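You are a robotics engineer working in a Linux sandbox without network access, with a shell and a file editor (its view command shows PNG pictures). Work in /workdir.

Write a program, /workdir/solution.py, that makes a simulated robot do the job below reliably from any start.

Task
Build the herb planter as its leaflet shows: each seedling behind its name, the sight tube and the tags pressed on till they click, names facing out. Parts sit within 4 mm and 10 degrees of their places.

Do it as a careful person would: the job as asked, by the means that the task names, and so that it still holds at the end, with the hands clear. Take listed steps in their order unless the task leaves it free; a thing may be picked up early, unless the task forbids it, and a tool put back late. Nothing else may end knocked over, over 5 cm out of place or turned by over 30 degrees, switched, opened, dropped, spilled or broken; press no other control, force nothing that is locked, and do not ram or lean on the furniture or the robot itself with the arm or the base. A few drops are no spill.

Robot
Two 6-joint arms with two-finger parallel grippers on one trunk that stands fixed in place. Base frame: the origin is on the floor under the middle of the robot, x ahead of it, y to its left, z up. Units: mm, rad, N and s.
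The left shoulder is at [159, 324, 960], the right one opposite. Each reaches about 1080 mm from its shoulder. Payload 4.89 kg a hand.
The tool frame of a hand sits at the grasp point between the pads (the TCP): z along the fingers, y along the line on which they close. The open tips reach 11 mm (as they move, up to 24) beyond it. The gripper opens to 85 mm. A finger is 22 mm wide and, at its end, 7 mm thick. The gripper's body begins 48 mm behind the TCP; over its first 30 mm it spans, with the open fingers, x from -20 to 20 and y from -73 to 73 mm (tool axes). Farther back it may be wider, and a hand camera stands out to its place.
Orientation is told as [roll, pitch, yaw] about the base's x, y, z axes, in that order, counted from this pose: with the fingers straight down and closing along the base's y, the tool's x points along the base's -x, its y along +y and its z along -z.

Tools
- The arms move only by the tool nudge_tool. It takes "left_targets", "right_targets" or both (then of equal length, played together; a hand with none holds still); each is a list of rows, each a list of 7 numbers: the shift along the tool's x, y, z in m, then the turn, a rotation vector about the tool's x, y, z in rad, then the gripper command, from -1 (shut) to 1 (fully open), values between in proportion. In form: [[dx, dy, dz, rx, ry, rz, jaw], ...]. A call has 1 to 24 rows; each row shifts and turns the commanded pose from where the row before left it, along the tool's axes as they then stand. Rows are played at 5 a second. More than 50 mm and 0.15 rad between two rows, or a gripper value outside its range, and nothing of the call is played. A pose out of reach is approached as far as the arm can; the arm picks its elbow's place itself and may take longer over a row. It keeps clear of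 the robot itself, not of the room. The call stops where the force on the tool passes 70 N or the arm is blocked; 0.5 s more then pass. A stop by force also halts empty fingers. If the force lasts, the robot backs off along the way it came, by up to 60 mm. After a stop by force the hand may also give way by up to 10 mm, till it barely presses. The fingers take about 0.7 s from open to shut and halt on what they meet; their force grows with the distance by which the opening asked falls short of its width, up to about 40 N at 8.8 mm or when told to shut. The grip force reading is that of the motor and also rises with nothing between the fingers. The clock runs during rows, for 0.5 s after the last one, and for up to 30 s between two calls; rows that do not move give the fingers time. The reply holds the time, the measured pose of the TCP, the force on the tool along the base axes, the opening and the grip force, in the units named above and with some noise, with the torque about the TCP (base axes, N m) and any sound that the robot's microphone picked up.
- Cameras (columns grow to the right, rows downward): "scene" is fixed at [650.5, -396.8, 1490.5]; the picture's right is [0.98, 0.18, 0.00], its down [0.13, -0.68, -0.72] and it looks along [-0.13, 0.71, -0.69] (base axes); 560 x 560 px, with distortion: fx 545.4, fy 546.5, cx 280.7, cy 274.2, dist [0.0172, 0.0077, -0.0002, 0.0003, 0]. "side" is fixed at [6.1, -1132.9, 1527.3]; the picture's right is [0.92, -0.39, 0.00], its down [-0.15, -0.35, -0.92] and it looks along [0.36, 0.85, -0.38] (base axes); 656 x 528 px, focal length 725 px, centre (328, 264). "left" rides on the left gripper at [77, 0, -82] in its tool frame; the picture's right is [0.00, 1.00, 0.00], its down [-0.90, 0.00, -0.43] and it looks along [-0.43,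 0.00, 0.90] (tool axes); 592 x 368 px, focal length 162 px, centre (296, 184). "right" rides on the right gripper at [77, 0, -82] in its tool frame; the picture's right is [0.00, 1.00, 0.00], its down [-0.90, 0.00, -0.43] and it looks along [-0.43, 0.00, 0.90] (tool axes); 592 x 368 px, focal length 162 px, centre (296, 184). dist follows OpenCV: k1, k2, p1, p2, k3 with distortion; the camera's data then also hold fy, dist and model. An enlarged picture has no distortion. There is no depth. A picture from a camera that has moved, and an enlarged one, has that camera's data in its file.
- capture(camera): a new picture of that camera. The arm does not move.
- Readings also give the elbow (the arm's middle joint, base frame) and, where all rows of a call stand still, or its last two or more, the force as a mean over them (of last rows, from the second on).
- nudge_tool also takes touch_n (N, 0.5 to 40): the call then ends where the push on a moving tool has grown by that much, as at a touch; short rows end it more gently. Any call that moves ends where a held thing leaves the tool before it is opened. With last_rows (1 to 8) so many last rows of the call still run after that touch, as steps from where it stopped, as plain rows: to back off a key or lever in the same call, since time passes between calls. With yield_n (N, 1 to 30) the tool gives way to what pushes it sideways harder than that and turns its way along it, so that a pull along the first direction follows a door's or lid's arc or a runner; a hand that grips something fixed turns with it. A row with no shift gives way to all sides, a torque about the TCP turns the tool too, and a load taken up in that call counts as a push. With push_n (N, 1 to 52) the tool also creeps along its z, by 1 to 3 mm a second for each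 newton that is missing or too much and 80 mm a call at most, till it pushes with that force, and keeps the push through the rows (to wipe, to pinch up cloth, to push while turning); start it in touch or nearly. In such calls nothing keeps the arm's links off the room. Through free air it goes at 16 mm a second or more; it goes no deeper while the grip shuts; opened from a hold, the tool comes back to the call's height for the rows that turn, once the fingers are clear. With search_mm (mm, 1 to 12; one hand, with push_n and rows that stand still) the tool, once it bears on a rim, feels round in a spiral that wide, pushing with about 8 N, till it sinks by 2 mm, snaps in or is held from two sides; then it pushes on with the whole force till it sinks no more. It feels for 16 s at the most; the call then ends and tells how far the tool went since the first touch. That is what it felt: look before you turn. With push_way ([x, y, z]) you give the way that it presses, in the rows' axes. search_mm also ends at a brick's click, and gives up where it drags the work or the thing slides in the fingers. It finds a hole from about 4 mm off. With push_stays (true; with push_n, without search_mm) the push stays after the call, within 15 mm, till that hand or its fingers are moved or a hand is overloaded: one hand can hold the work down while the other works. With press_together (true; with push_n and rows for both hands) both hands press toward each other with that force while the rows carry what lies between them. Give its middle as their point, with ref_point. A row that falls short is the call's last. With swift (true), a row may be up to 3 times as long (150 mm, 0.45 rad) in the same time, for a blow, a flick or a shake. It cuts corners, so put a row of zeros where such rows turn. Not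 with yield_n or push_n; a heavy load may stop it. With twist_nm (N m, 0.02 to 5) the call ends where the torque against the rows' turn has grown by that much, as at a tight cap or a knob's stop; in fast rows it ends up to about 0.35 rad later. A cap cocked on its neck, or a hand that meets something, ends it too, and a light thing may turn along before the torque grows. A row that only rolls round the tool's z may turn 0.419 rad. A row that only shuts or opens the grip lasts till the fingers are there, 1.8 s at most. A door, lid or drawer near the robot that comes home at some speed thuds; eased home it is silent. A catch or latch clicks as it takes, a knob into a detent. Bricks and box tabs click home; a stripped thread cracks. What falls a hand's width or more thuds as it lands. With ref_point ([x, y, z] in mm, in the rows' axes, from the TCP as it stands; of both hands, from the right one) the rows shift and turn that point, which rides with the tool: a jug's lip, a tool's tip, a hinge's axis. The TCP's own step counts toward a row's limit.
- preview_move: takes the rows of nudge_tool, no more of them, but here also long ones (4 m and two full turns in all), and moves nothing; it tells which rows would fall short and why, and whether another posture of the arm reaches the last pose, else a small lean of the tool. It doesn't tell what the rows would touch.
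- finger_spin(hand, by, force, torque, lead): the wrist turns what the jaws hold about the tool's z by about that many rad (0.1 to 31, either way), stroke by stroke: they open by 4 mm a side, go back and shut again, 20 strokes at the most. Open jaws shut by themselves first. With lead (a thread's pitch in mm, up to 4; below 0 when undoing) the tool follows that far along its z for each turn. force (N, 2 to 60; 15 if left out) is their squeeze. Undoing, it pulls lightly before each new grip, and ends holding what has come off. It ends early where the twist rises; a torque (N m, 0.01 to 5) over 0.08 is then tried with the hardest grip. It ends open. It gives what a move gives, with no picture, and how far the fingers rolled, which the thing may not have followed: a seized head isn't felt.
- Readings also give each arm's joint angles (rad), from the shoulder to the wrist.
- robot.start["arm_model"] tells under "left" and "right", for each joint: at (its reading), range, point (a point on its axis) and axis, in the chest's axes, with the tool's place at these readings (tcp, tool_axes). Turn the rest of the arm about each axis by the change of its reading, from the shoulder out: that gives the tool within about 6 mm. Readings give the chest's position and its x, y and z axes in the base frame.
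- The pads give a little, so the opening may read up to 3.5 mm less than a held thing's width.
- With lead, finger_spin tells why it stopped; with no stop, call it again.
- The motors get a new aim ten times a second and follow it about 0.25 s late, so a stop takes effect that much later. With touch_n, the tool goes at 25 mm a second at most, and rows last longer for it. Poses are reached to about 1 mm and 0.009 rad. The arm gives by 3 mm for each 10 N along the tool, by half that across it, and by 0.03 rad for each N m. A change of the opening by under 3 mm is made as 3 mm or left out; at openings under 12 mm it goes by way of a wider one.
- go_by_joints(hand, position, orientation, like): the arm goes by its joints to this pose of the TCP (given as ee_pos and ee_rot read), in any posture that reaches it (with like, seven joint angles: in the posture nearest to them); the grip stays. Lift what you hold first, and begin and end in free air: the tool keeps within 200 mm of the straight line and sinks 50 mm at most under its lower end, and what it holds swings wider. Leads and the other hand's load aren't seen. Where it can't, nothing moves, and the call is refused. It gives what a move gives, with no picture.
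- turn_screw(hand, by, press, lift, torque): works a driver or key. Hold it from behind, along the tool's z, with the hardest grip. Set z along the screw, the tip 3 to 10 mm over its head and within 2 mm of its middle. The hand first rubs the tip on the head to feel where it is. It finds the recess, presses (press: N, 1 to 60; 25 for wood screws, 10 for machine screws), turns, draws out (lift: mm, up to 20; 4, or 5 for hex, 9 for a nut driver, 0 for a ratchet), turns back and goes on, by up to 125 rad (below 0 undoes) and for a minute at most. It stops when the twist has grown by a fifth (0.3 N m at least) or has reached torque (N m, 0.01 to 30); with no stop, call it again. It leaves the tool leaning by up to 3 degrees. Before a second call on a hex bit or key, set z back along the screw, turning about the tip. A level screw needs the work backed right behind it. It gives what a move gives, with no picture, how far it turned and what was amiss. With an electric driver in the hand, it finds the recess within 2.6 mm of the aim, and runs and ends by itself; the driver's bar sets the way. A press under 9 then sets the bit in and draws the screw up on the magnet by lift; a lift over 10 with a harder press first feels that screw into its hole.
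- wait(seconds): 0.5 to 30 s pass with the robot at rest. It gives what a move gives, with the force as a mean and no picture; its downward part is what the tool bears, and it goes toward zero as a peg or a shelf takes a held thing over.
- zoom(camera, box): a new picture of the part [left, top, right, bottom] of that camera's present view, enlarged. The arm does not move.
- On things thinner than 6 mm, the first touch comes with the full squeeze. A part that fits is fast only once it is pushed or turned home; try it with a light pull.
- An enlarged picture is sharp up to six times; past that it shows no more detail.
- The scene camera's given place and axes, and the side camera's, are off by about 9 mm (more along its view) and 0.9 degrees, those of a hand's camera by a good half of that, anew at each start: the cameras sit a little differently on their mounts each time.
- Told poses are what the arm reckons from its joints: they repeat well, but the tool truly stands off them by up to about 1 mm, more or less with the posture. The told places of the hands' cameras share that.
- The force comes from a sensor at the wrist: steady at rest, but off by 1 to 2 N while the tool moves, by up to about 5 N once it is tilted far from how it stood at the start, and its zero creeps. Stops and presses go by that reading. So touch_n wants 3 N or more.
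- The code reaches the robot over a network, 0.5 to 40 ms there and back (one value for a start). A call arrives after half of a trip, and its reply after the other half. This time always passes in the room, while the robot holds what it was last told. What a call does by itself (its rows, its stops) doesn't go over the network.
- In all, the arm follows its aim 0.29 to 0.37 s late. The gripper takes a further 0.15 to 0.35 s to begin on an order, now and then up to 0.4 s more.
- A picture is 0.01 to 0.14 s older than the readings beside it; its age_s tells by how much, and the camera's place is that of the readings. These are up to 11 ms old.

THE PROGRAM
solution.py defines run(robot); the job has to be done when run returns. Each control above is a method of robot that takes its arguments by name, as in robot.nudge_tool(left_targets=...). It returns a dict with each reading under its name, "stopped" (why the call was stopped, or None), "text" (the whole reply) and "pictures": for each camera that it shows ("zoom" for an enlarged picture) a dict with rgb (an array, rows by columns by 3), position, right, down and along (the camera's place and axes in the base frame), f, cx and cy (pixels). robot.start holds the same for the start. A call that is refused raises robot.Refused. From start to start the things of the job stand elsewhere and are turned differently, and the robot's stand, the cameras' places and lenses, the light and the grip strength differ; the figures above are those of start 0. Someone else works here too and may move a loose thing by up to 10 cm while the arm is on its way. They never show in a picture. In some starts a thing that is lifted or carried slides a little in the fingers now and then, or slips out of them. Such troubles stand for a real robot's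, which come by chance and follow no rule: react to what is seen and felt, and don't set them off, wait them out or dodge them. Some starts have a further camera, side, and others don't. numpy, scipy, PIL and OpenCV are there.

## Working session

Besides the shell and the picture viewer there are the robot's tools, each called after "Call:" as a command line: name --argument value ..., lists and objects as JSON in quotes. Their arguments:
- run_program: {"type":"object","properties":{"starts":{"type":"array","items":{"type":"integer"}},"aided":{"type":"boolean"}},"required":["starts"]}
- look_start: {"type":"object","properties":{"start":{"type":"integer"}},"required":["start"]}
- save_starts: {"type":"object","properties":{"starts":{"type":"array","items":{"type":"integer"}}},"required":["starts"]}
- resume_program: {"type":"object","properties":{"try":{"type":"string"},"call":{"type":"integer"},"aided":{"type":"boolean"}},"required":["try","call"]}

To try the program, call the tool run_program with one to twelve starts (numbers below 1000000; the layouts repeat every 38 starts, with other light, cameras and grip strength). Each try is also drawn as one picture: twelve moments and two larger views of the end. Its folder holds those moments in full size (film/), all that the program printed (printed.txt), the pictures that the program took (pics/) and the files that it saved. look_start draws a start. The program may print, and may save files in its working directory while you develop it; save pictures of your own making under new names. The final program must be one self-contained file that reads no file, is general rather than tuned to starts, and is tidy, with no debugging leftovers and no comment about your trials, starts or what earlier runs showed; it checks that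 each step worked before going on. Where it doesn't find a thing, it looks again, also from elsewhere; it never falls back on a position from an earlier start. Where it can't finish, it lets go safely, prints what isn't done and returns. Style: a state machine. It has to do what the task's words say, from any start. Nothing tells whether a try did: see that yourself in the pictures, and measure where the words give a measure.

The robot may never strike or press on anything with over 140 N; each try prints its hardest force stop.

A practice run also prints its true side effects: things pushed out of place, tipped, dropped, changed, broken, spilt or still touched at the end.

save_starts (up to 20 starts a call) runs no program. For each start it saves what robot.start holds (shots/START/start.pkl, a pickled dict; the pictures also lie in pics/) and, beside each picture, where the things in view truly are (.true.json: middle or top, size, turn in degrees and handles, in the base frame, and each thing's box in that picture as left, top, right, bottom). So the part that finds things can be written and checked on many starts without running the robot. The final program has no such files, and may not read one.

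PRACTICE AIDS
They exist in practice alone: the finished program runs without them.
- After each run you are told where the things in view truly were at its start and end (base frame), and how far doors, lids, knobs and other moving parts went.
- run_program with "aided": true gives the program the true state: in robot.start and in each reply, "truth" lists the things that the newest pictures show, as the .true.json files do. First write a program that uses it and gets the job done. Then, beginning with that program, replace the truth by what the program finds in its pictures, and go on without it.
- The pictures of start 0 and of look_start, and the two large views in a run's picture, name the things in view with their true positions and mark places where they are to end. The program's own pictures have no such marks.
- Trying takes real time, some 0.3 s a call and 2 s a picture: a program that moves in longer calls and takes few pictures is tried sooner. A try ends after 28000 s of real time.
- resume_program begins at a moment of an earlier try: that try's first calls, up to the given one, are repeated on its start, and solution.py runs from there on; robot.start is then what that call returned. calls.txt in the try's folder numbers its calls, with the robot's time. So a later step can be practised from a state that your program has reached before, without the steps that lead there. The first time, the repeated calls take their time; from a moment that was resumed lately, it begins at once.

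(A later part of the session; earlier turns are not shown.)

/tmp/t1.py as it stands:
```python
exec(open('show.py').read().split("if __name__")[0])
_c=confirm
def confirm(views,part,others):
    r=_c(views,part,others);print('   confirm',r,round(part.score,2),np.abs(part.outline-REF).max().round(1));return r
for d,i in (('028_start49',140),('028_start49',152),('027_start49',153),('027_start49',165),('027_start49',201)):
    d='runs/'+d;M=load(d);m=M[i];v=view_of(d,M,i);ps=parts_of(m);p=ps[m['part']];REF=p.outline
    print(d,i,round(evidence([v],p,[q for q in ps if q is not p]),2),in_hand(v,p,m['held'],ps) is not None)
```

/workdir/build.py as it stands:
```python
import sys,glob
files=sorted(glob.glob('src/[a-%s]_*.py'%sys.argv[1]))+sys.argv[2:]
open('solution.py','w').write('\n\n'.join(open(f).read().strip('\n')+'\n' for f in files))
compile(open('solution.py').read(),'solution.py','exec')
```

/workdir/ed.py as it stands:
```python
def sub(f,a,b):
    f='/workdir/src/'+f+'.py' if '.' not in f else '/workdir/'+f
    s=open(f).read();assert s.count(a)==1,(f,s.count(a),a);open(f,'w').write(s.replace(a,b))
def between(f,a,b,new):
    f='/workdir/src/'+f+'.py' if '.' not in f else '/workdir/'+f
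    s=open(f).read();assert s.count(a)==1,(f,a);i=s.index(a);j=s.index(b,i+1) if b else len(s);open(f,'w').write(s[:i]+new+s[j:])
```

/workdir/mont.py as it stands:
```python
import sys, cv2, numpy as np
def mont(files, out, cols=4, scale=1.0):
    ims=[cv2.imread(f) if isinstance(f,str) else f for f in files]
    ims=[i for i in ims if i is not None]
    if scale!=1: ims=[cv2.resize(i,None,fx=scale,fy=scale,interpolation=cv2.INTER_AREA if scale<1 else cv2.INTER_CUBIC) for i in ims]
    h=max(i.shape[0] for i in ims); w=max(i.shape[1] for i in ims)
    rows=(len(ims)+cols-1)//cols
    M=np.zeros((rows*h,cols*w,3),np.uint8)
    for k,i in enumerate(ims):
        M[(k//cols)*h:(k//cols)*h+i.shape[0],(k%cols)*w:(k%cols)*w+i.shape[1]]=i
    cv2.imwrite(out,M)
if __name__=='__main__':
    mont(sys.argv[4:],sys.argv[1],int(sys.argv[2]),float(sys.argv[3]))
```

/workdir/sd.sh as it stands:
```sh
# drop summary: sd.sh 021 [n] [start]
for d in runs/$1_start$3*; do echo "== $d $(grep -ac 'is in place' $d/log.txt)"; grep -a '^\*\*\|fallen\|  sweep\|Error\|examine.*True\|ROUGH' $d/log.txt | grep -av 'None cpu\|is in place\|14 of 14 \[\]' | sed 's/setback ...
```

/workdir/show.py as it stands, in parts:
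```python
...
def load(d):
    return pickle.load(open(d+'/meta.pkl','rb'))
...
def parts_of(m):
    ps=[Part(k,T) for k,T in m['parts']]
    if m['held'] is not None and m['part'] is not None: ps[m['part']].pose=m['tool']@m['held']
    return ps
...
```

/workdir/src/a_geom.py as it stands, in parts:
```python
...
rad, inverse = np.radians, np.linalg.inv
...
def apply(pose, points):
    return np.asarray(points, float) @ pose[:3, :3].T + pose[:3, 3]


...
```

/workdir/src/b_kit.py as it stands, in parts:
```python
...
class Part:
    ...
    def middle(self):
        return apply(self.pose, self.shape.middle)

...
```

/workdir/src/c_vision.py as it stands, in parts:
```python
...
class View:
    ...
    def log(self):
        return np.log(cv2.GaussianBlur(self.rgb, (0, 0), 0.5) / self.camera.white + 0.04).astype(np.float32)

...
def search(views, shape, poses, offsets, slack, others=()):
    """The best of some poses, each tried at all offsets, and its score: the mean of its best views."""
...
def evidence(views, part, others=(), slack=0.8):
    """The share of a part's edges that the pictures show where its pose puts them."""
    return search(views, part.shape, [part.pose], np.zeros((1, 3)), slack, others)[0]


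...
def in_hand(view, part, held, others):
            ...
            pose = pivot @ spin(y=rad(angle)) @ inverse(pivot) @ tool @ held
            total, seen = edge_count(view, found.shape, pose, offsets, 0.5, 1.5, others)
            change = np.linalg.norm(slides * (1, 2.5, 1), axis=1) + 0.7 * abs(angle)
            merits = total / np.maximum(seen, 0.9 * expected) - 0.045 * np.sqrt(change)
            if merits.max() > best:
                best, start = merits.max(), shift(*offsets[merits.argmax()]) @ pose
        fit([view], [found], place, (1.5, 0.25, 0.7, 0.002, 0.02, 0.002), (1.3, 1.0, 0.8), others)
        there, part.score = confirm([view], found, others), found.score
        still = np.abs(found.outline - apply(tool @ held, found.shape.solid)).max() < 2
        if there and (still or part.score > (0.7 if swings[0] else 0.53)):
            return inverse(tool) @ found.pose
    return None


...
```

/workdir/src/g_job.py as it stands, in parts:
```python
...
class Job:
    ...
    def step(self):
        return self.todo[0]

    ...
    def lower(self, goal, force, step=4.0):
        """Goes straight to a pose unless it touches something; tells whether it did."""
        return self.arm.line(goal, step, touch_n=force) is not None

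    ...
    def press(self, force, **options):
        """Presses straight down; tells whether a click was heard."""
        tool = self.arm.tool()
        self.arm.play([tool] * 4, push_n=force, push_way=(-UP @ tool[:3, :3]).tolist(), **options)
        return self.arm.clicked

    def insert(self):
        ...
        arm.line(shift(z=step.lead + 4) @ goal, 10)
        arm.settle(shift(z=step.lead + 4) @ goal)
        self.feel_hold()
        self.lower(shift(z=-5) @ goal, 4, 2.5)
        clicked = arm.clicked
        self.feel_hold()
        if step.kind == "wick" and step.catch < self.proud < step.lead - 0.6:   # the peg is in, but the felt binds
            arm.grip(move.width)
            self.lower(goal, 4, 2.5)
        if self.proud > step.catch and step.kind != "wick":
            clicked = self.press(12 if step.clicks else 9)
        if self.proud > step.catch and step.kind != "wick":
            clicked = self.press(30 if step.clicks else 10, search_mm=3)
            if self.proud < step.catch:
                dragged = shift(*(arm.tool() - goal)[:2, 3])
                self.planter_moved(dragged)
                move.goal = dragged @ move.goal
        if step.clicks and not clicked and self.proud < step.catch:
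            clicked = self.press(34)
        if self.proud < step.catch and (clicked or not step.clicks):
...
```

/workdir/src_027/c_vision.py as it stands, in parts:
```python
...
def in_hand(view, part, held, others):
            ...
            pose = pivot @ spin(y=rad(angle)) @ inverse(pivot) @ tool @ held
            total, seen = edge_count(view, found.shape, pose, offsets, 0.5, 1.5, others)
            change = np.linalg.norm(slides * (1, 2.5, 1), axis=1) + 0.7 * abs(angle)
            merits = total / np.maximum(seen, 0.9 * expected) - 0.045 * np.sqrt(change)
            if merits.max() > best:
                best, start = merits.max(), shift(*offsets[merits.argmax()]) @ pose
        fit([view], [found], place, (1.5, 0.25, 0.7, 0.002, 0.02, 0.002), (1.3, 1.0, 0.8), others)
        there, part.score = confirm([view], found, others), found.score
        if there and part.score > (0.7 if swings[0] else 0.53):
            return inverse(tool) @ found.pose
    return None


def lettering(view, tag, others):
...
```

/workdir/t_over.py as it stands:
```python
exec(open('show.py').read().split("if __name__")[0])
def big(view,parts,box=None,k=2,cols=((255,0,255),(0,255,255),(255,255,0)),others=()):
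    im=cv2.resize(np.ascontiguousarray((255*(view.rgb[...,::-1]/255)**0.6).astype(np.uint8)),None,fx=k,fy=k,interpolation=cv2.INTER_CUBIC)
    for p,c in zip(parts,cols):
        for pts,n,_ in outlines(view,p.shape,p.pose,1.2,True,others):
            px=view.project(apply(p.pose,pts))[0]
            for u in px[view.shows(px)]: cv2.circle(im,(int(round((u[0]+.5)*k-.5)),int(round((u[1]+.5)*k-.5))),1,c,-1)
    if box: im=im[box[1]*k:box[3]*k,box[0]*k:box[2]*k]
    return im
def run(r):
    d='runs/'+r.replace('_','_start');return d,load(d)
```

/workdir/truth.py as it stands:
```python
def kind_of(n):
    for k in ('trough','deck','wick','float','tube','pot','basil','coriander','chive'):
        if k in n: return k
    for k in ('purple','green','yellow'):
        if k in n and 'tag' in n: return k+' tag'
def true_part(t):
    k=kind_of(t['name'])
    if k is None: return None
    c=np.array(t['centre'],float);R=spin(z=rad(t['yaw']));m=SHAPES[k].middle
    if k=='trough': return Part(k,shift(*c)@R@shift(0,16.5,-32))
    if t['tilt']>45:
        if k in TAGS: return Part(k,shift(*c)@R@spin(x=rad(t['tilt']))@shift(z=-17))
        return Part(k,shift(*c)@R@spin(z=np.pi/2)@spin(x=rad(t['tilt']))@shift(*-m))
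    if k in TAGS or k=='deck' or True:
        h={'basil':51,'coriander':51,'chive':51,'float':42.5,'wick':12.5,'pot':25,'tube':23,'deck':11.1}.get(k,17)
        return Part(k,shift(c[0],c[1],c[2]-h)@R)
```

```bash
cd /workdir && python3 - <<'E'
from ed import *
sub('c_vision',"""        still = np.abs(found.outline - apply(tool @ held, found.shape.solid)).max() < 2
        if there and (still or part.score > (0.7 if swings[0] else 0.53)):
            return inverse(tool) @ found.pose
    return None
""","""        if there and part.score > (0.7 if swings[0] else 0.53):
            return inverse(tool) @ found.pose
    found.pose = tool @ held        # in front of something of its own colour it shows only faintly
    return held if part.kind != "wick" and evidence([view], found, others) > 0.3 else None
""")
sub('g_job',"""            self.lower(goal, 4, 2.5)
        if self.proud > step.catch and step.kind != "wick":
            clicked = self.press(12""","""            self.lower(goal, 4, 2.5)
            return self.release
        if self.proud > step.catch and step.kind != "wick":
            clicked = self.press(12""")
E
python3 /tmp/t1.py | grep runs; grep -h -B3 "miss wick" runs/02[0-8]_start*/log.txt | grep -E "TOUCH|miss" | cut -c1-120 | tail -40; cat drops.py
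```

```text
runs/028_start49 140 0.43 True
runs/028_start49 152 0.38 True
runs/027_start49 153 0.49 True
runs/027_start49 165 0.42 True
runs/027_start49 201 0.42 True
     #190 {'touch_n': 4} TOUCH [] off [-0.2  0.4 15.5] F [-0.7, -0.8, -0.5] w 19.5
** miss wick
     #193 {'touch_n': 4} TOUCH [] off [ 1.1 -0.4 14.9] F [-0.1, 0.0, -0.4] w 19.1
** miss wick
     #207 {'touch_n': 4} TOUCH [] off [ 2.2 -0.  17.9] F [0.1, -0.7, -0.5] w 19.1
** miss wick
     #221 {'touch_n': 4} TOUCH [] off [-0.8  0.  16.3] F [0.1, -0.3, -0.5] w 19.1
** miss wick
     #235 {'touch_n': 4} TOUCH [] off [ 0.1  1.2 17.5] F [-0.4, -0.2, -0.3] w 19.1
** miss wick
     #163 {'touch_n': 4} TOUCH [] off [-0.2  0.4 13.2] F [0.1, -0.6, 0.1] w 19.6
** miss wick
     #177 {'touch_n': 4} TOUCH [] off [ 0.8  0.6 14.7] F [0.1, -0.5, -0.1] w 19.6
** miss wick
     #226 {'touch_n': 4} TOUCH [] off [-0.2 -0.  15.2] F [-0.1, -0.1, -0.3] w 19.6
** miss wick
     #240 {'touch_n': 4} TOUCH [] off [ 0.8  0.  15.5] F [0.1, 0.2, -0.2] w 19.6
** miss wick
     #254 {'touch_n': 4} TOUCH [] off [-0.5 -0.2 15.5] F [-0.1, -0.4, 1.1] w 19.6
** miss wick
     #268 {'touch_n': 4} TOUCH [] off [-0.2  1.9 17.6] F [-0.5, -0.2, 1.2] w 19.6
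** miss wick
     #184 {'touch_n': 4} TOUCH [] off [-0.2  0.1 14.7] F [0.4, -0.4, -0.4] w 18.5
** miss wick
     #263 {'touch_n': 4} TOUCH [] off [ 0.2 -0.1 16.6] F [0.2, -0.1, -1.1] w 18.3
** miss wick
     #277 {'touch_n': 4} TOUCH [] off [ 0.5  0.1 17.7] F [0.2, -0.6, -0.4] w 18.3
** miss wick
     #291 {'touch_n': 4} TOUCH [] off [-0.6  0.3 16.9] F [0.6, -0.1, 0.0] w 18.3
** miss wick
     #305 {'touch_n': 4} TOUCH [] off [-0.5  0.3 11.7] F [1.1, -1.0, 0.4] w 18.3
** miss wick
     #410 {'touch_n': 4} TOUCH [] off [-0.2  0.3 16.4] F [-0.1, -0.1, -1.1] w 19.5
** miss wick
     #387 {'touch_n': 4} TOUCH [] off [ 0.1  0.1 15.3] F [-0.7, 0.4, -0.2] w 19.6
     #389 {'touch_n': 4} TOUCH [] off [-0.2 -0.6 10.6] F [-0.2, -0.1, 0.4] w 22.4
** miss wick
     #162 {'touch_n': 4} TOUCH [] off [ 0.5  0.1 15.2] F [0.0, 0.6, -0.5] w 19.5
     #164 {'touch_n': 4} TOUCH [] off [-0.5 -0.5 11. ] F [-0.4, 0.6, -0.7] w 22.5
** miss wick
DROPS=None
def _travel(s,goal,opening=None):
    global DROPS
    if DROPS is None:
        rng=np.random.default_rng(int(abs(SPY.start['pictures']['scene']['position'][0]*1000))+SEED)
        DROPS={int(k):(1.0 if rng.random()<.4 else rng.uniform(.55,.95)) for k in rng.choice(15,5,replace=False)}
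    k=STEPS.index(s.step) if s.todo else -1
    if s.held is not None and s.now=='carry' and s.move.final and k in DROPS:
        f=DROPS.pop(k);arm=s.arm
        poses=s.planner.route(arm.tool(),goal,arm.width,s.move.part,s.held)
        n=len(poses) if f==1 else max(2,int(f*len(poses)))
        was=arm.opening
        arm.play(poses[:n-2]);arm.opening=min(85,s.move.width+10);arm.play(poses[n-2:n]+[poses[n-1]]*4)
        at=apply(inverse(s.trough.pose),apply(arm.tool()@s.held,s.move.part.shape.middle))
        P('** DROP',s.move.part.kind,'%.2f'%f,at.round());arm.grip(0)
        s.check_hold()
    return Job.travel(s,goal,opening)
DevJob.travel=_travel
SEED=0
```

```bash
cd /workdir && python3 build.py g truth.py dev.py
```

```text
(no output)
```

Call:
run_program --starts '[91,92,93,94,95,96,97,98,99,100,101,102]' --aided true

```text
start 91: the program ran to its end; ended at 1229 s after 898 calls; force stops 0; side effects: none; picture: runs/029_start91/film.png
truly, at the start (base frame, mm): planter trough middle [579.0, 394.0, 772.0], turned -93.0 degrees; planter deck middle [462.0, 400.0, 751.0], turned -94.0 degrees; felt wick middle [342.0, 470.0, 753.0], turned -163.0 degrees; herb pot middle [544.0, 609.0, 765.0], turned -154.0 degrees; basil seedling middle [487.0, 199.0, 791.0], turned -85.0 degrees; felt wick middle [337.0, 524.0, 753.0], turned 159.0 degrees; herb pot middle [387.0, 588.0, 765.0], turned 95.0 degrees; coriander seedling middle [595.0, 192.0, 791.0], turned -45.0 degrees; felt wick middle [384.0, 459.0, 753.0], turned -7.0 degrees; herb pot middle [726.0, 672.0, 765.0], turned -108.0 degrees; chive seedling middle [575.0, 106.0, 791.0], turned -128.0 degrees; water float middle [376.0, 696.0, 783.0], turned 1.0 degrees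; purple name tag middle [346.0, 273.0, 757.0], turned -104.0 degrees; green name tag middle [410.0, 182.0, 748.0], turned 44.0 degrees; yellow name tag middle [355.0, 357.0, 748.0], turned -156.0 degrees; sight tube middle [522.0, 687.0, 753.0], turned -2.0 degrees
truly, at the end (base frame, mm): planter trough middle [579.0, 395.0, 772.0], turned -94.0 degrees; planter deck middle [595.0, 394.0, 809.0], turned -94.0 degrees; felt wick middle [593.0, 356.0, 760.0], turned -171.0 degrees; herb pot middle [597.0, 421.0, 798.0], turned -173.0 degrees; basil seedling middle [601.0, 488.0, 828.0], turned 1.0 degrees; felt wick middle [597.0, 422.0, 760.0], turned 98.0 degrees; herb pot middle [601.0, 487.0, 798.0], turned 76.0 degrees; coriander seedling middle [597.0, 421.0, 828.0], turned -4.0 degrees; felt wick middle [601.0, 488.0, 760.0], turned 4.0 degrees; herb pot middle [592.0, 356.0, 798.0], turned 159.0 degrees; chive seedling middle [592.0, 356.0, 828.0], turned -102.0 degrees; water float middle [588.0, 292.0, 790.0], turned -47.0 degrees; purple name tag middle [546.0, 491.0, 767.0], turned -94.0 degrees; green name tag middle [542.0, 425.0, 767.0], turned -94.0 degrees; yellow name tag middle [538.0, 359.0, 767.0], turned -93.0 degrees; sight tube middle [588.0, 292.0, 835.0], turned 173.0 degrees
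done 15 real 1939 cpu 93

start 92: the program ran to its end; ended at 1306 s after 933 calls; force stops 0; side effects: none; picture: runs/029_start92/film.png
truly, at the start (base frame, mm): planter trough middle [627.0, 335.0, 772.0], turned -94.0 degrees; planter deck middle [519.0, 295.0, 751.0], turned -90.0 degrees; felt wick middle [446.0, 285.0, 753.0], turned 58.0 degrees; herb pot middle [415.0, 594.0, 765.0], turned -159.0 degrees; basil seedling middle [586.0, 115.0, 791.0], turned -67.0 degrees; felt wick middle [404.0, 522.0, 753.0], turned -33.0 degrees; herb pot middle [622.0, 583.0, 765.0], turned -90.0 degrees; coriander seedling middle [671.0, 133.0, 791.0], turned -119.0 degrees; felt wick middle [739.0, 577.0, 753.0], turned -25.0 degrees; herb pot middle [434.0, 435.0, 765.0], turned 159.0 degrees; chive seedling middle [697.0, -16.0, 791.0], turned -97.0 degrees; water float middle [629.0, 517.0, 783.0], turned 90.0 degrees; purple name tag middle [431.0, 149.0, 748.0], turned -161.0 degrees; green name tag middle [466.0, 56.0, 748.0], turned 88.0 degrees; yellow name tag middle [437.0, 219.0, 748.0], turned 145.0 degrees; sight tube middle [520.0, 551.0, 753.0], turned -46.0 degrees
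truly, at the end (base frame, mm): planter trough middle [627.0, 335.0, 772.0], turned -94.0 degrees; planter deck middle [643.0, 334.0, 809.0], turned -94.0 degrees; felt wick middle [646.0, 362.0, 760.0], turned 37.0 degrees; herb pot middle [646.0, 361.0, 798.0], turned 168.0 degrees; basil seedling middle [650.0, 428.0, 828.0], turned 5.0 degrees; felt wick middle [650.0, 428.0, 760.0], turned -42.0 degrees; herb pot middle [641.0, 296.0, 798.0], turned 179.0 degrees; coriander seedling middle [646.0, 362.0, 828.0], turned -62.0 degrees; felt wick middle [641.0, 296.0, 760.0], turned 64.0 degrees; herb pot middle [650.0, 428.0, 798.0], turned 155.0 degrees; chive seedling middle [640.0, 295.0, 828.0], turned -86.0 degrees; water float middle [636.0, 233.0, 790.0], turned 57.0 degrees; purple name tag middle [595.0, 432.0, 767.0], turned -94.0 degrees; green name tag middle [591.0, 366.0, 767.0], turned -94.0 degrees; yellow name tag middle [586.0, 300.0, 767.0], turned -94.0 degrees; sight tube middle [637.0, 232.0, 835.0], turned 160.0 degrees
done 15 real 2010 cpu 116

start 93: the program ran to its end; ended at 1078 s after 767 calls; force stops 0; side effects: none; picture: runs/029_start93/film.png
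truly, at the start (base frame, mm): planter trough middle [642.0, 357.0, 772.0], turned -82.0 degrees; planter deck middle [522.0, 304.0, 751.0], turned -92.0 degrees; felt wick middle [529.0, 483.0, 753.0], turned -162.0 degrees; herb pot middle [811.0, 580.0, 765.0], turned -147.0 degrees; basil seedling middle [506.0, 10.0, 791.0], turned 73.0 degrees; felt wick middle [404.0, 98.0, 753.0], turned 43.0 degrees; herb pot middle [581.0, 587.0, 765.0], turned -50.0 degrees; coriander seedling middle [664.0, 95.0, 791.0], turned -109.0 degrees; felt wick middle [513.0, 103.0, 753.0], turned -22.0 degrees; herb pot middle [405.0, 546.0, 765.0], turned 60.0 degrees; chive seedling middle [655.0, 6.0, 791.0], turned -80.0 degrees; water float middle [390.0, 331.0, 783.0], turned -89.0 degrees; purple name tag middle [441.0, 186.0, 748.0], turned 174.0 degrees; green name tag middle [450.0, 84.0, 757.0], turned -81.0 degrees; yellow name tag middle [431.0, 265.0, 748.0], turned 40.0 degrees; sight tube middle [442.0, 416.0, 753.0], turned -133.0 degrees
truly, at the end (base frame, mm): planter trough middle [641.0, 358.0, 772.0], turned -82.0 degrees; planter deck middle [658.0, 360.0, 809.0], turned -82.0 degrees; felt wick middle [654.0, 387.0, 760.0], turned 163.0 degrees; herb pot middle [663.0, 322.0, 798.0], turned 115.0 degrees; basil seedling middle [647.0, 453.0, 828.0], turned 140.0 degrees; felt wick middle [663.0, 322.0, 760.0], turned 75.0 degrees; herb pot middle [654.0, 388.0, 798.0], turned -72.0 degrees; coriander seedling middle [654.0, 387.0, 828.0], turned -11.0 degrees; felt wick middle [646.0, 453.0, 760.0], turned 46.0 degrees; herb pot middle [646.0, 454.0, 798.0], turned 22.0 degrees; chive seedling middle [663.0, 322.0, 828.0], turned -162.0 degrees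; water float middle [671.0, 258.0, 790.0], turned -97.0 degrees; purple name tag middle [591.0, 446.0, 767.0], turned -83.0 degrees; green name tag middle [600.0, 380.0, 767.0], turned -83.0 degrees; yellow name tag middle [608.0, 315.0, 767.0], turned -82.0 degrees; sight tube middle [671.0, 259.0, 835.0], turned -38.0 degrees
done 15 real 1714 cpu 89

start 94: the program ran to its end; ended at 2311 s after 1747 calls; force stops 0; side effects: hp tag2 on the floor; picture: runs/029_start94/film.png
truly, at the start (base frame, mm): planter trough middle [765.0, 358.0, 772.0], turned -92.0 degrees; planter deck middle [635.0, 326.0, 751.0], turned -93.0 degrees; felt wick middle [583.0, 613.0, 753.0], turned 172.0 degrees; herb pot middle [804.0, 621.0, 765.0], turned -13.0 degrees; basil seedling middle [716.0, 56.0, 791.0], turned -93.0 degrees; felt wick middle [484.0, 633.0, 753.0], turned -92.0 degrees; herb pot middle [794.0, 546.0, 765.0], turned -94.0 degrees; coriander seedling middle [765.0, 145.0, 791.0], turned -94.0 degrees; felt wick middle [672.0, 657.0, 753.0], turned -16.0 degrees; herb pot middle [709.0, 595.0, 765.0], turned 176.0 degrees; chive seedling middle [640.0, 62.0, 791.0], turned -83.0 degrees; water float middle [553.0, 400.0, 783.0], turned 2.0 degrees; purple name tag middle [551.0, 215.0, 748.0], turned 12.0 degrees; green name tag middle [552.0, 120.0, 748.0], turned 82.0 degrees; yellow name tag middle [524.0, 287.0, 748.0], turned 114.0 degrees; sight tube middle [513.0, 456.0, 753.0], turned 98.0 degrees
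truly, at the end (base frame, mm): planter trough middle [765.0, 358.0, 772.0], turned -92.0 degrees; planter deck middle [782.0, 358.0, 809.0], turned -92.0 degrees; felt wick middle [783.0, 386.0, 760.0], turned 96.0 degrees; herb pot middle [782.0, 320.0, 798.0], turned -134.0 degrees; basil seedling middle [786.0, 451.0, 828.0], turned -49.0 degrees; felt wick middle [784.0, 452.0, 760.0], turned -140.0 degrees; herb pot middle [786.0, 452.0, 798.0], turned -67.0 degrees; coriander seedling middle [783.0, 385.0, 828.0], turned -5.0 degrees; felt wick middle [780.0, 320.0, 760.0], turned 66.0 degrees; herb pot middle [783.0, 386.0, 798.0], turned 129.0 degrees; chive seedling middle [783.0, 320.0, 828.0], turned -55.0 degrees; water float middle [778.0, 256.0, 790.0], turned -15.0 degrees; purple name tag middle [729.0, 453.0, 767.0], turned -91.0 degrees; green name tag middle [728.0, 387.0, 767.0], turned -92.0 degrees; yellow name tag middle [154.0, 266.0, 8.0], turned 77.0 degrees; sight tube middle [779.0, 256.0, 835.0], turned -170.0 degrees
done 14 real 2949 cpu 189

start 95: the program ran to its end; ended at 1078 s after 796 calls; force stops 0; side effects: none; picture: runs/029_start95/film.png
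truly, at the start (base frame, mm): planter trough middle [733.0, 322.0, 772.0], turned -88.0 degrees; planter deck middle [619.0, 345.0, 751.0], turned -90.0 degrees; felt wick middle [561.0, 565.0, 753.0], turned -136.0 degrees; herb pot middle [921.0, 626.0, 765.0], turned -65.0 degrees; basil seedling middle [599.0, 58.0, 791.0], turned -96.0 degrees; felt wick middle [503.0, 544.0, 753.0], turned -29.0 degrees; herb pot middle [774.0, 530.0, 765.0], turned -121.0 degrees; coriander seedling middle [695.0, 138.0, 791.0], turned -77.0 degrees; felt wick middle [686.0, 497.0, 753.0], turned 148.0 degrees; herb pot middle [666.0, 611.0, 765.0], turned -96.0 degrees; chive seedling middle [764.0, 94.0, 791.0], turned -55.0 degrees; water float middle [620.0, 526.0, 783.0], turned 154.0 degrees; purple name tag middle [525.0, 164.0, 757.0], turned -71.0 degrees; green name tag middle [666.0, 43.0, 748.0], turned 23.0 degrees; yellow name tag middle [520.0, 259.0, 748.0], turned -30.0 degrees; sight tube middle [549.0, 489.0, 763.0], turned -97.0 degrees
truly, at the end (base frame, mm): planter trough middle [733.0, 322.0, 772.0], turned -88.0 degrees; planter deck middle [749.0, 322.0, 809.0], turned -88.0 degrees; felt wick middle [750.0, 284.0, 760.0], turned -161.0 degrees; herb pot middle [751.0, 284.0, 798.0], turned -153.0 degrees; basil seedling middle [749.0, 415.0, 828.0], turned -35.0 degrees; felt wick middle [746.0, 416.0, 760.0], turned -31.0 degrees; herb pot middle [748.0, 415.0, 798.0], turned -149.0 degrees; coriander seedling middle [749.0, 350.0, 828.0], turned 0.0 degrees; felt wick middle [748.0, 350.0, 760.0], turned 75.0 degrees; herb pot middle [749.0, 350.0, 798.0], turned -110.0 degrees; chive seedling middle [752.0, 284.0, 828.0], turned -162.0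 degrees; water float middle [752.0, 220.0, 790.0], turned 126.0 degrees; purple name tag middle [692.0, 415.0, 767.0], turned -89.0 degrees; green name tag middle [693.0, 349.0, 767.0], turned -88.0 degrees; yellow name tag middle [695.0, 283.0, 767.0], turned -89.0 degrees; sight tube middle [752.0, 220.0, 835.0], turned 159.0 degrees
done 15 real 1716 cpu 88

start 96: the program ran to its end; ended at 1044 s after 757 calls; force stops 0; side effects: none; picture: runs/029_start96/film.png
truly, at the start (base frame, mm): planter trough middle [631.0, 371.0, 772.0], turned -95.0 degrees; planter deck middle [519.0, 345.0, 751.0], turned -90.0 degrees; felt wick middle [380.0, 472.0, 753.0], turned -128.0 degrees; herb pot middle [418.0, 622.0, 765.0], turned -154.0 degrees; basil seedling middle [542.0, 98.0, 791.0], turned 144.0 degrees; felt wick middle [452.0, 349.0, 753.0], turned -11.0 degrees; herb pot middle [559.0, 663.0, 765.0], turned -38.0 degrees; coriander seedling middle [590.0, 176.0, 791.0], turned -116.0 degrees; felt wick middle [390.0, 131.0, 753.0], turned 112.0 degrees; herb pot middle [626.0, 575.0, 765.0], turned -113.0 degrees; chive seedling middle [642.0, 96.0, 791.0], turned 42.0 degrees; water float middle [523.0, 564.0, 783.0], turned 168.0 degrees; purple name tag middle [453.0, 200.0, 757.0], turned -109.0 degrees; green name tag middle [477.0, 113.0, 757.0], turned -97.0 degrees; yellow name tag middle [437.0, 296.0, 748.0], turned 0.0 degrees; sight tube middle [462.0, 522.0, 753.0], turned 150.0 degrees
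truly, at the end (base frame, mm): planter trough middle [631.0, 371.0, 772.0], turned -95.0 degrees; planter deck middle [647.0, 370.0, 809.0], turned -95.0 degrees; felt wick middle [649.0, 397.0, 760.0], turned -172.0 degrees; herb pot middle [654.0, 465.0, 798.0], turned -174.0 degrees; basil seedling middle [655.0, 464.0, 828.0], turned -131.0 degrees; felt wick middle [643.0, 332.0, 760.0], turned -45.0 degrees; herb pot middle [643.0, 332.0, 798.0], turned -147.0 degrees; coriander seedling middle [649.0, 398.0, 828.0], turned -60.0 degrees; felt wick middle [655.0, 463.0, 760.0], turned 62.0 degrees; herb pot middle [650.0, 398.0, 798.0], turned -164.0 degrees; chive seedling middle [644.0, 333.0, 828.0], turned 67.0 degrees; water float middle [639.0, 268.0, 790.0], turned 134.0 degrees; purple name tag middle [601.0, 468.0, 767.0], turned -95.0 degrees; green name tag middle [595.0, 402.0, 767.0], turned -95.0 degrees; yellow name tag middle [589.0, 336.0, 767.0], turned -95.0 degrees; sight tube middle [638.0, 268.0, 835.0], turned 161.0 degrees
done 15 real 1709 cpu 91

start 97: the program ran to its end; ended at 1037 s after 767 calls; force stops 0; side effects: none; picture: runs/029_start97/film.png
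truly, at the start (base frame, mm): planter trough middle [581.0, 395.0, 772.0], turned -90.0 degrees; planter deck middle [448.0, 354.0, 751.0], turned -92.0 degrees; felt wick middle [443.0, 516.0, 753.0], turned -106.0 degrees; herb pot middle [574.0, 664.0, 765.0], turned -85.0 degrees; basil seedling middle [546.0, 84.0, 791.0], turned -82.0 degrees; felt wick middle [333.0, 695.0, 753.0], turned -20.0 degrees; herb pot middle [727.0, 669.0, 765.0], turned -89.0 degrees; coriander seedling middle [596.0, 169.0, 791.0], turned -90.0 degrees; felt wick middle [466.0, 187.0, 753.0], turned -121.0 degrees; herb pot middle [533.0, 584.0, 765.0], turned -54.0 degrees; chive seedling middle [697.0, 123.0, 791.0], turned -76.0 degrees; water float middle [660.0, 339.0, 783.0], turned 13.0 degrees; purple name tag middle [377.0, 238.0, 748.0], turned 76.0 degrees; green name tag middle [382.0, 161.0, 757.0], turned -113.0 degrees; yellow name tag middle [336.0, 366.0, 757.0], turned -114.0 degrees; sight tube middle [416.0, 579.0, 753.0], turned -32.0 degrees
truly, at the end (base frame, mm): planter trough middle [580.0, 395.0, 772.0], turned -90.0 degrees; planter deck middle [597.0, 395.0, 809.0], turned -90.0 degrees; felt wick middle [597.0, 423.0, 760.0], turned -180.0 degrees; herb pot middle [596.0, 422.0, 798.0], turned -99.0 degrees; basil seedling middle [596.0, 488.0, 828.0], turned 8.0 degrees; felt wick middle [597.0, 357.0, 760.0], turned -77.0 degrees; herb pot middle [597.0, 357.0, 798.0], turned 152.0 degrees; coriander seedling middle [597.0, 422.0, 828.0], turned -30.0 degrees; felt wick middle [597.0, 489.0, 760.0], turned -40.0 degrees; herb pot middle [596.0, 489.0, 798.0], turned -54.0 degrees; chive seedling middle [597.0, 358.0, 828.0], turned -46.0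 degrees; water float middle [596.0, 293.0, 790.0], turned 28.0 degrees; purple name tag middle [542.0, 489.0, 767.0], turned -90.0 degrees; green name tag middle [542.0, 423.0, 767.0], turned -90.0 degrees; yellow name tag middle [542.0, 357.0, 767.0], turned -90.0 degrees; sight tube middle [597.0, 293.0, 835.0], turned 45.0 degrees
done 15 real 1606 cpu 86

start 98: the program ran to its end; ended at 1101 s after 829 calls; force stops 0; side effects: none; picture: runs/029_start98/film.png
truly, at the start (base frame, mm): planter trough middle [688.0, 404.0, 772.0], turned -97.0 degrees; planter deck middle [559.0, 398.0, 751.0], turned -91.0 degrees; felt wick middle [478.0, 576.0, 753.0], turned 126.0 degrees; herb pot middle [802.0, 665.0, 765.0], turned 10.0 degrees; basil seedling middle [632.0, 191.0, 791.0], turned -57.0 degrees; felt wick middle [483.0, 359.0, 753.0], turned -22.0 degrees; herb pot middle [556.0, 572.0, 765.0], turned 93.0 degrees; coriander seedling middle [704.0, 208.0, 791.0], turned -82.0 degrees; felt wick middle [430.0, 528.0, 753.0], turned 133.0 degrees; herb pot middle [678.0, 626.0, 765.0], turned -40.0 degrees; chive seedling middle [715.0, 122.0, 791.0], turned -115.0 degrees; water float middle [723.0, 695.0, 783.0], turned 156.0 degrees; purple name tag middle [476.0, 208.0, 748.0], turned -5.0 degrees; green name tag middle [635.0, 123.0, 757.0], turned -92.0 degrees; yellow name tag middle [450.0, 429.0, 757.0], turned -98.0 degrees; sight tube middle [564.0, 693.0, 763.0], turned -89.0 degrees
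truly, at the end (base frame, mm): planter trough middle [691.0, 402.0, 772.0], turned -100.0 degrees; planter deck middle [708.0, 398.0, 809.0], turned -100.0 degrees; felt wick middle [713.0, 426.0, 760.0], turned 65.0 degrees; herb pot middle [701.0, 361.0, 798.0], turned 99.0 degrees; basil seedling middle [726.0, 492.0, 828.0], turned -37.0 degrees; felt wick middle [724.0, 492.0, 760.0], turned -55.0 degrees; herb pot middle [725.0, 491.0, 798.0], turned 98.0 degrees; coriander seedling middle [714.0, 426.0, 828.0], turned -2.0 degrees; felt wick middle [701.0, 361.0, 760.0], turned 102.0 degrees; herb pot middle [713.0, 426.0, 798.0], turned -81.0 degrees; chive seedling middle [702.0, 360.0, 828.0], turned -95.0 degrees; water float middle [689.0, 298.0, 790.0], turned 85.0 degrees; purple name tag middle [670.0, 501.0, 767.0], turned -100.0 degrees; green name tag middle [659.0, 436.0, 767.0], turned -100.0 degrees; yellow name tag middle [647.0, 371.0, 767.0], turned -101.0 degrees; sight tube middle [690.0, 298.0, 835.0], turned -175.0 degrees
done 15 real 1794 cpu 119

start 99: the program ran to its end; ended at 1091 s after 796 calls; force stops 0; side effects: none; picture: runs/029_start99/film.png
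truly, at the start (base frame, mm): planter trough middle [731.0, 345.0, 772.0], turned -90.0 degrees; planter deck middle [598.0, 298.0, 751.0], turned -84.0 degrees; felt wick middle [863.0, 624.0, 753.0], turned -145.0 degrees; herb pot middle [584.0, 661.0, 765.0], turned 126.0 degrees; basil seedling middle [701.0, 128.0, 791.0], turned -113.0 degrees; felt wick middle [493.0, 434.0, 753.0], turned -67.0 degrees; herb pot middle [792.0, 580.0, 765.0], turned -4.0 degrees; coriander seedling middle [779.0, 172.0, 791.0], turned -76.0 degrees; felt wick middle [533.0, 528.0, 753.0], turned -3.0 degrees; herb pot middle [698.0, 587.0, 765.0], turned -146.0 degrees; chive seedling middle [696.0, 49.0, 791.0], turned -82.0 degrees; water float middle [781.0, 512.0, 783.0], turned -156.0 degrees; purple name tag middle [512.0, 201.0, 757.0], turned -91.0 degrees; green name tag middle [592.0, 121.0, 748.0], turned 110.0 degrees; yellow name tag middle [502.0, 369.0, 757.0], turned -101.0 degrees; sight tube middle [583.0, 541.0, 753.0], turned 97.0 degrees
truly, at the end (base frame, mm): planter trough middle [730.0, 345.0, 772.0], turned -90.0 degrees; planter deck middle [747.0, 345.0, 809.0], turned -90.0 degrees; felt wick middle [746.0, 307.0, 760.0], turned 114.0 degrees; herb pot middle [747.0, 307.0, 798.0], turned 22.0 degrees; basil seedling middle [748.0, 438.0, 828.0], turned -23.0 degrees; felt wick middle [747.0, 374.0, 760.0], turned -113.0 degrees; herb pot middle [747.0, 372.0, 798.0], turned -34.0 degrees; coriander seedling middle [747.0, 372.0, 828.0], turned 29.0 degrees; felt wick middle [747.0, 439.0, 760.0], turned 1.0 degrees; herb pot middle [747.0, 439.0, 798.0], turned 154.0 degrees; chive seedling middle [747.0, 307.0, 828.0], turned -51.0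 degrees; water float middle [746.0, 244.0, 790.0], turned -172.0 degrees; purple name tag middle [692.0, 439.0, 767.0], turned -90.0 degrees; green name tag middle [692.0, 373.0, 767.0], turned -90.0 degrees; yellow name tag middle [692.0, 307.0, 767.0], turned -90.0 degrees; sight tube middle [747.0, 243.0, 835.0], turned -168.0 degrees
done 15 real 1697 cpu 104

start 100: the program ran to its end; ended at 952 s after 707 calls; force stops 0; side effects: none; picture: runs/029_start100/film.png
truly, at the start (base frame, mm): planter trough middle [708.0, 278.0, 772.0], turned -93.0 degrees; planter deck middle [582.0, 319.0, 751.0], turned -90.0 degrees; felt wick middle [561.0, 486.0, 753.0], turned 58.0 degrees; herb pot middle [775.0, 568.0, 765.0], turned 2.0 degrees; basil seedling middle [597.0, 34.0, 791.0], turned -160.0 degrees; felt wick middle [469.0, 526.0, 753.0], turned 58.0 degrees; herb pot middle [742.0, 475.0, 765.0], turned -110.0 degrees; coriander seedling middle [692.0, 96.0, 791.0], turned 136.0 degrees; felt wick middle [532.0, 53.0, 753.0], turned -139.0 degrees; herb pot middle [680.0, 564.0, 765.0], turned 18.0 degrees; chive seedling middle [666.0, 28.0, 791.0], turned -87.0 degrees; water float middle [482.0, 345.0, 783.0], turned 127.0 degrees; purple name tag middle [480.0, 129.0, 748.0], turned 127.0 degrees; green name tag middle [601.0, 113.0, 757.0], turned -51.0 degrees; yellow name tag middle [481.0, 246.0, 757.0], turned -110.0 degrees; sight tube middle [450.0, 475.0, 763.0], turned -110.0 degrees
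truly, at the end (base frame, mm): planter trough middle [708.0, 278.0, 772.0], turned -94.0 degrees; planter deck middle [725.0, 277.0, 809.0], turned -94.0 degrees; felt wick middle [726.0, 305.0, 760.0], turned 12.0 degrees; herb pot middle [722.0, 240.0, 798.0], turned -91.0 degrees; basil seedling middle [729.0, 372.0, 828.0], turned -118.0 degrees; felt wick middle [722.0, 240.0, 760.0], turned 19.0 degrees; herb pot middle [729.0, 372.0, 798.0], turned -128.0 degrees; coriander seedling middle [728.0, 306.0, 828.0], turned -108.0 degrees; felt wick middle [730.0, 371.0, 760.0], turned -86.0 degrees; herb pot middle [727.0, 306.0, 798.0], turned -31.0 degrees; chive seedling middle [722.0, 240.0, 828.0], turned 179.0 degrees; water float middle [718.0, 175.0, 790.0], turned 108.0 degrees; purple name tag middle [675.0, 375.0, 767.0], turned -93.0 degrees; green name tag middle [671.0, 309.0, 767.0], turned -94.0 degrees; yellow name tag middle [667.0, 243.0, 767.0], turned -93.0 degrees; sight tube middle [718.0, 176.0, 835.0], turned 126.0 degrees
done 15 real 1538 cpu 95

start 101: the program ran to its end; ended at 1034 s after 789 calls; force stops 0; side effects: none; picture: runs/029_start101/film.png
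truly, at the start (base frame, mm): planter trough middle [700.0, 331.0, 772.0], turned -94.0 degrees; planter deck middle [573.0, 345.0, 751.0], turned -94.0 degrees; felt wick middle [544.0, 624.0, 753.0], turned 128.0 degrees; herb pot middle [727.0, 630.0, 765.0], turned -90.0 degrees; basil seedling middle [636.0, 51.0, 791.0], turned -68.0 degrees; felt wick middle [740.0, 512.0, 753.0], turned 62.0 degrees; herb pot middle [475.0, 504.0, 765.0], turned 3.0 degrees; coriander seedling middle [650.0, 129.0, 791.0], turned -91.0 degrees; felt wick middle [573.0, 174.0, 753.0], turned -68.0 degrees; herb pot middle [648.0, 550.0, 765.0], turned -48.0 degrees; chive seedling middle [791.0, 62.0, 791.0], turned 128.0 degrees; water float middle [475.0, 360.0, 783.0], turned -100.0 degrees; purple name tag middle [478.0, 142.0, 757.0], turned -115.0 degrees; green name tag middle [566.0, 97.0, 757.0], turned -62.0 degrees; yellow name tag middle [470.0, 245.0, 748.0], turned -86.0 degrees; sight tube middle [553.0, 523.0, 753.0], turned 17.0 degrees
truly, at the end (base frame, mm): planter trough middle [700.0, 331.0, 772.0], turned -94.0 degrees; planter deck middle [716.0, 330.0, 809.0], turned -94.0 degrees; felt wick middle [714.0, 292.0, 760.0], turned 52.0 degrees; herb pot middle [714.0, 293.0, 798.0], turned 176.0 degrees; basil seedling middle [723.0, 424.0, 828.0], turned 19.0 degrees; felt wick middle [718.0, 358.0, 760.0], turned 0.0 degrees; herb pot middle [723.0, 424.0, 798.0], turned -8.0 degrees; coriander seedling middle [717.0, 358.0, 828.0], turned -35.0 degrees; felt wick middle [723.0, 424.0, 760.0], turned -28.0 degrees; herb pot middle [717.0, 358.0, 798.0], turned -72.0 degrees; chive seedling middle [713.0, 293.0, 828.0], turned 154.0 degrees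; water float middle [708.0, 229.0, 790.0], turned -105.0 degrees; purple name tag middle [668.0, 428.0, 767.0], turned -94.0 degrees; green name tag middle [663.0, 362.0, 767.0], turned -95.0 degrees; yellow name tag middle [658.0, 296.0, 767.0], turned -94.0 degrees; sight tube middle [709.0, 228.0, 835.0], turned -167.0 degrees
done 15 real 1690 cpu 94

start 102: the program ran to its end; ended at 1390 s after 1005 calls; force stops 0; side effects: none; picture: runs/029_start102/film.png
truly, at the start (base frame, mm): planter trough middle [717.0, 386.0, 772.0], turned -90.0 degrees; planter deck middle [592.0, 399.0, 751.0], turned -86.0 degrees; felt wick middle [616.0, 659.0, 753.0], turned -165.0 degrees; herb pot middle [618.0, 582.0, 765.0], turned 97.0 degrees; basil seedling middle [620.0, 146.0, 791.0], turned -4.0 degrees; felt wick middle [456.0, 615.0, 753.0], turned -58.0 degrees; herb pot middle [721.0, 623.0, 765.0], turned -92.0 degrees; coriander seedling middle [717.0, 175.0, 791.0], turned -22.0 degrees; felt wick middle [482.0, 534.0, 753.0], turned -152.0 degrees; herb pot middle [871.0, 651.0, 765.0], turned -14.0 degrees; chive seedling middle [637.0, 209.0, 791.0], turned -96.0 degrees; water float middle [545.0, 595.0, 783.0], turned -20.0 degrees; purple name tag middle [472.0, 244.0, 748.0], turned -119.0 degrees; green name tag middle [551.0, 156.0, 757.0], turned -107.0 degrees; yellow name tag middle [486.0, 367.0, 748.0], turned -174.0 degrees; sight tube middle [549.0, 669.0, 753.0], turned -1.0 degrees
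truly, at the end (base frame, mm): planter trough middle [717.0, 387.0, 772.0], turned -90.0 degrees; planter deck middle [734.0, 386.0, 809.0], turned -90.0 degrees; felt wick middle [733.0, 349.0, 760.0], turned 154.0 degrees; herb pot middle [735.0, 479.0, 798.0], turned 98.0 degrees; basil seedling middle [735.0, 480.0, 828.0], turned -45.0 degrees; felt wick middle [733.0, 480.0, 760.0], turned -58.0 degrees; herb pot middle [734.0, 414.0, 798.0], turned -139.0 degrees; coriander seedling middle [734.0, 414.0, 828.0], turned 38.0 degrees; felt wick middle [734.0, 415.0, 760.0], turned 157.0 degrees; herb pot middle [733.0, 348.0, 798.0], turned -104.0 degrees; chive seedling middle [734.0, 349.0, 828.0], turned -81.0 degrees; water float middle [733.0, 284.0, 790.0], turned -35.0 degrees; purple name tag middle [679.0, 481.0, 767.0], turned -90.0 degrees; green name tag middle [679.0, 415.0, 767.0], turned -90.0 degrees; yellow name tag middle [679.0, 349.0, 767.0], turned -91.0 degrees; sight tube middle [734.0, 284.0, 835.0], turned -76.0 degrees
done 15 real 2107 cpu 130
```

```bash
cd /workdir; bash sd.sh 029 10; grep -n "green tag is in place" runs/029_start94/log.txt; sed -n '/green tag is in place/,$p' runs/029_start94/log.txt | head -40 | cut -c1-170
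```

```text
== runs/029_start100 15
944 s the planter is built
== runs/029_start101 15
1026 s the planter is built
== runs/029_start102 15
317 s grasp: the float slipped
  sweep ['float'] [('float', 0.81, [544.0, 595.0, 784.0])]
520 s carry: the tube slipped
  sweep ['tube'] [('tube', 0.73, [438.0, 497.0, 755.0])]
860 s carry: the basil slipped
  sweep ['basil'] [('basil', 0.84, [626.0, 143.0, 769.0])]
1382 s the planter is built
== runs/029_start91 15
1223 s the planter is built
== runs/029_start92 15
1129 s carry: the yellow tag slipped
  sweep ['yellow tag'] [('yellow tag', 0.81, [400.0, 46.0, 749.0])]
1298 s the planter is built
== runs/029_start93 15
1069 s the planter is built
== runs/029_start94 14
558 s grasp: the pot isn't between the fingers
  sweep ['pot'] [('pot', 0.97, [730.0, 537.0, 765.0])]
1156 s carry: the yellow tag slipped
  sweep ['yellow tag'] []
1317 s search_closely: no yellow tag in sight
  sweep ['yellow tag'] []
1482 s search_closely: no yellow tag in sight
  sweep ['yellow tag'] []
1644 s search_closely: no yellow tag in sight
  sweep ['yellow tag'] []
== runs/029_start95 15
1070 s the planter is built
== runs/029_start96 15
  sweep 14 of 14 [('purple tag', 0.56, [453.0, 200.0, 757.0])]
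  examine p17 purple tag True 0.69 [453. 200. 757.] err [0.1 0.5 0.5] a179.9
1036 s the planter is built
== runs/029_start97 15
1029 s the planter is built
== runs/029_start98 15
  sweep 14 of 14 [('tube', 0.53, [564.0, 692.0, 763.0])]
  sweep ['tube'] [('tube', 0.75, [564.0, 692.0, 763.0])]
975 s grasp: the yellow tag isn't between the fingers
  sweep ['yellow tag'] [('yellow tag', 0.72, [501.0, 461.0, 757.0])]
1093 s the planter is built
== runs/029_start99 15
1083 s the planter is built
198:** 1126 s the green tag is in place
** 1126 s the green tag is in place
  plan #853 yellow tag [524. 287.] stage tilt 45>63 open 71 merit 4.9 cpu 0.2
     p149 track yellow tag 0.99 moved [0.8 0.1 0. ] err [1.1 0.3 0.6] a1.1
     p150 track yellow tag 0.94 moved [ 1.6  0.9 -0. ] err [2.7 1.2 0.6] a1.0
     p151 in_hand 0.87 d [-0.5  0.1 -0.5] [-0.   0.2  0. ] y0.1 w50.0 err [ 1.4  0.2 -0.4] a0.5
     #872 {} the held thing left the tool ['heard: thud'] off [-10.4  11.2 117.4] F [-0.8, 0.2, -0.2] w 25.7
** 1156 s setback in carry: the yellow tag slipped
  sweep ['yellow tag'] []
  fallen? p161..164 yellow tag [531. 248.] None cpu 0
  fallen? p165..168 yellow tag [769. 423.] None cpu 0
  examine p172 yellow tag False 0.03 [725. 320. 767.] err [570.8  54.1 759. ] a168.7
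  fallen? p169..172 yellow tag [765. 293.] None cpu 2
** 1317 s setback in search_closely: no yellow tag in sight
  sweep ['yellow tag'] []
  fallen? p181..184 yellow tag [531. 248.] None cpu 0
  fallen? p185..188 yellow tag [769. 423.] None cpu 0
  examine p192 yellow tag False 0.03 [725. 321. 767.] err [571.1  54.9 759.4] a168.6
  fallen? p189..192 yellow tag [765. 293.] None cpu 3
** 1482 s setback in search_closely: no yellow tag in sight
  sweep ['yellow tag'] []
  fallen? p201..204 yellow tag [531. 248.] None cpu 0
  fallen? p205..208 yellow tag [769. 423.] None cpu 0
  examine p212 yellow tag False 0.03 [725. 320. 767.] err [571.1  54.2 759.2] a168.5
  fallen? p209..212 yellow tag [765. 293.] None cpu 2
** 1644 s setback in search_closely: no yellow tag in sight
  sweep ['yellow tag'] []
  fallen? p221..224 yellow tag [531. 248.] None cpu 0
  fallen? p225..228 yellow tag [769. 423.] None cpu 0
  examine p232 yellow tag False 0.03 [725. 323. 767.] err [570.9  56.5 759.4] a168.7
  fallen? p229..232 yellow tag [765. 293.] None cpu 2
** 1806 s setback in search_closely: no yellow tag in sight
  sweep ['yellow tag'] []
  fallen? p241..244 yellow tag [531. 248.] None cpu 0
  fallen? p245..248 yellow tag [769. 423.] None cpu 0
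  examine p252 yellow tag False 0.03 [725. 320. 767.] err [571.2  54.4 759.2] a168.5
  fallen? p249..252 yellow tag [765. 293.] None cpu 2
** 1972 s setback in search_closely: no yellow tag in sight
  sweep ['yellow tag'] []
  fallen? p261..264 yellow tag [531. 248.] None cpu 0
  fallen? p265..268 yellow tag [769. 423.] None cpu 0
```

```bash
cd /workdir && cat > /tmp/t2.py <<'E'
exec(open('show.py').read().split("if __name__")[0])
import re
for d in sorted(glob.glob('runs/02[02789]_start*')):
    if not glob.glob(d+'/meta.pkl'): continue
    L=open(d+'/log.txt').read().split('\n');M=load(d)
    for n,l in enumerate(L):
        m=re.search(r'setback in (\w+): the (.*) slipped',l)
        if not m: continue
        prev=[int(x) for k in L[:n] for x in re.findall(r'^\s+p(\d+) ',k)];i=prev[-1]+1
        while M[i]['held'] is not None and M[i+1]['held'] is not None: i+=1
        if M[i]['held'] is None: i-=1
        mm=M[i];kind=m.group(2);p=parts_of(mm)[mm['part']]
        others=[q for q in parts_of(mm) if q.kind==kind and np.linalg.norm(q.middle-p.middle)>1]
        fin=None
        for j in range(i+1,min(i+10,len(M))):
            c=[np.array(t['centre']) for t in M[j]['truth'] if kind_of(t['name'])==kind]
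            c=[x for x in c if all(np.linalg.norm(x[:2]-q.middle[:2])>12 for q in others)]
            if c: fin=c[0]
        st=[k for k in L[n-3:n] if 'left the tool' in k]
        T=mm['tool']
        print(d[5:],m.group(1),kind,'at',(p.middle-(mm['room'][0],0,740)).round(),'tilt %.0f'%np.degrees(np.arccos(-T[2,2])),'z',T[:2,2].round(2),'went',None if fin is None else (fin-p.middle)[:2].round(), 'thud' if st and 'thud' in st[0] else '')
E
python3 /tmp/t2.py
```

```text
020_start36 carry yellow tag at [ 85. 289. 125.] tilt 48 z [-0.72 -0.19] went [-76.  77.] thud
020_start6 grasp basil at [121.  45. 103.] tilt 0 z [-0.  0.] went [ 4. -7.] 
022_start25 grasp yellow tag at [142. 260.  85.] tilt 45 z [0.62 0.35] went [-34. -15.] 
022_start38 grasp pot at [148. 589. 100.] tilt 30 z [0.25 0.44] went [ 30. -57.] 
027_start48 grasp deck at [191. 297.  82.] tilt 0 z [-0. -0.] went [-2.  4.] 
027_start48 carry tube at [ 80. 389.  42.] tilt 12 z [0.  0.2] went [-6. -6.] thud
027_start56 carry tube at [ 78. 453.  56.] tilt 0 z [-0. -0.] went [-0. -1.] 
027_start80 carry purple tag at [126. 547. 125.] tilt 0 z [-0.    0.01] went [ -26. -123.] thud
028_start49 grasp pot at [310. 671. 101.] tilt 23 z [0.28 0.27] went [-53.  13.] 
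028_start77 carry purple tag at [140. 149.  44.] tilt 50 z [ 0.66 -0.38] went [-0. -0.] 
029_start102 grasp float at [163. 596. 119.] tilt 0 z [0.01 0.  ] went [-1. -1.] 
029_start102 carry tube at [ 80. 502.  42.] tilt 22 z [0.32 0.19] went [-25.  -5.] 
029_start102 carry basil at [279. 216. 185.] tilt 0 z [0. 0.] went [-37. -73.] 
029_start92 carry yellow tag at [149. 137. 130.] tilt 9 z [-0.08  0.14] went [-94. -91.] thud
029_start94 carry yellow tag at [ 88. 248. 131.] tilt 57 z [-0.8   0.25] went [-377.   18.] thud
```

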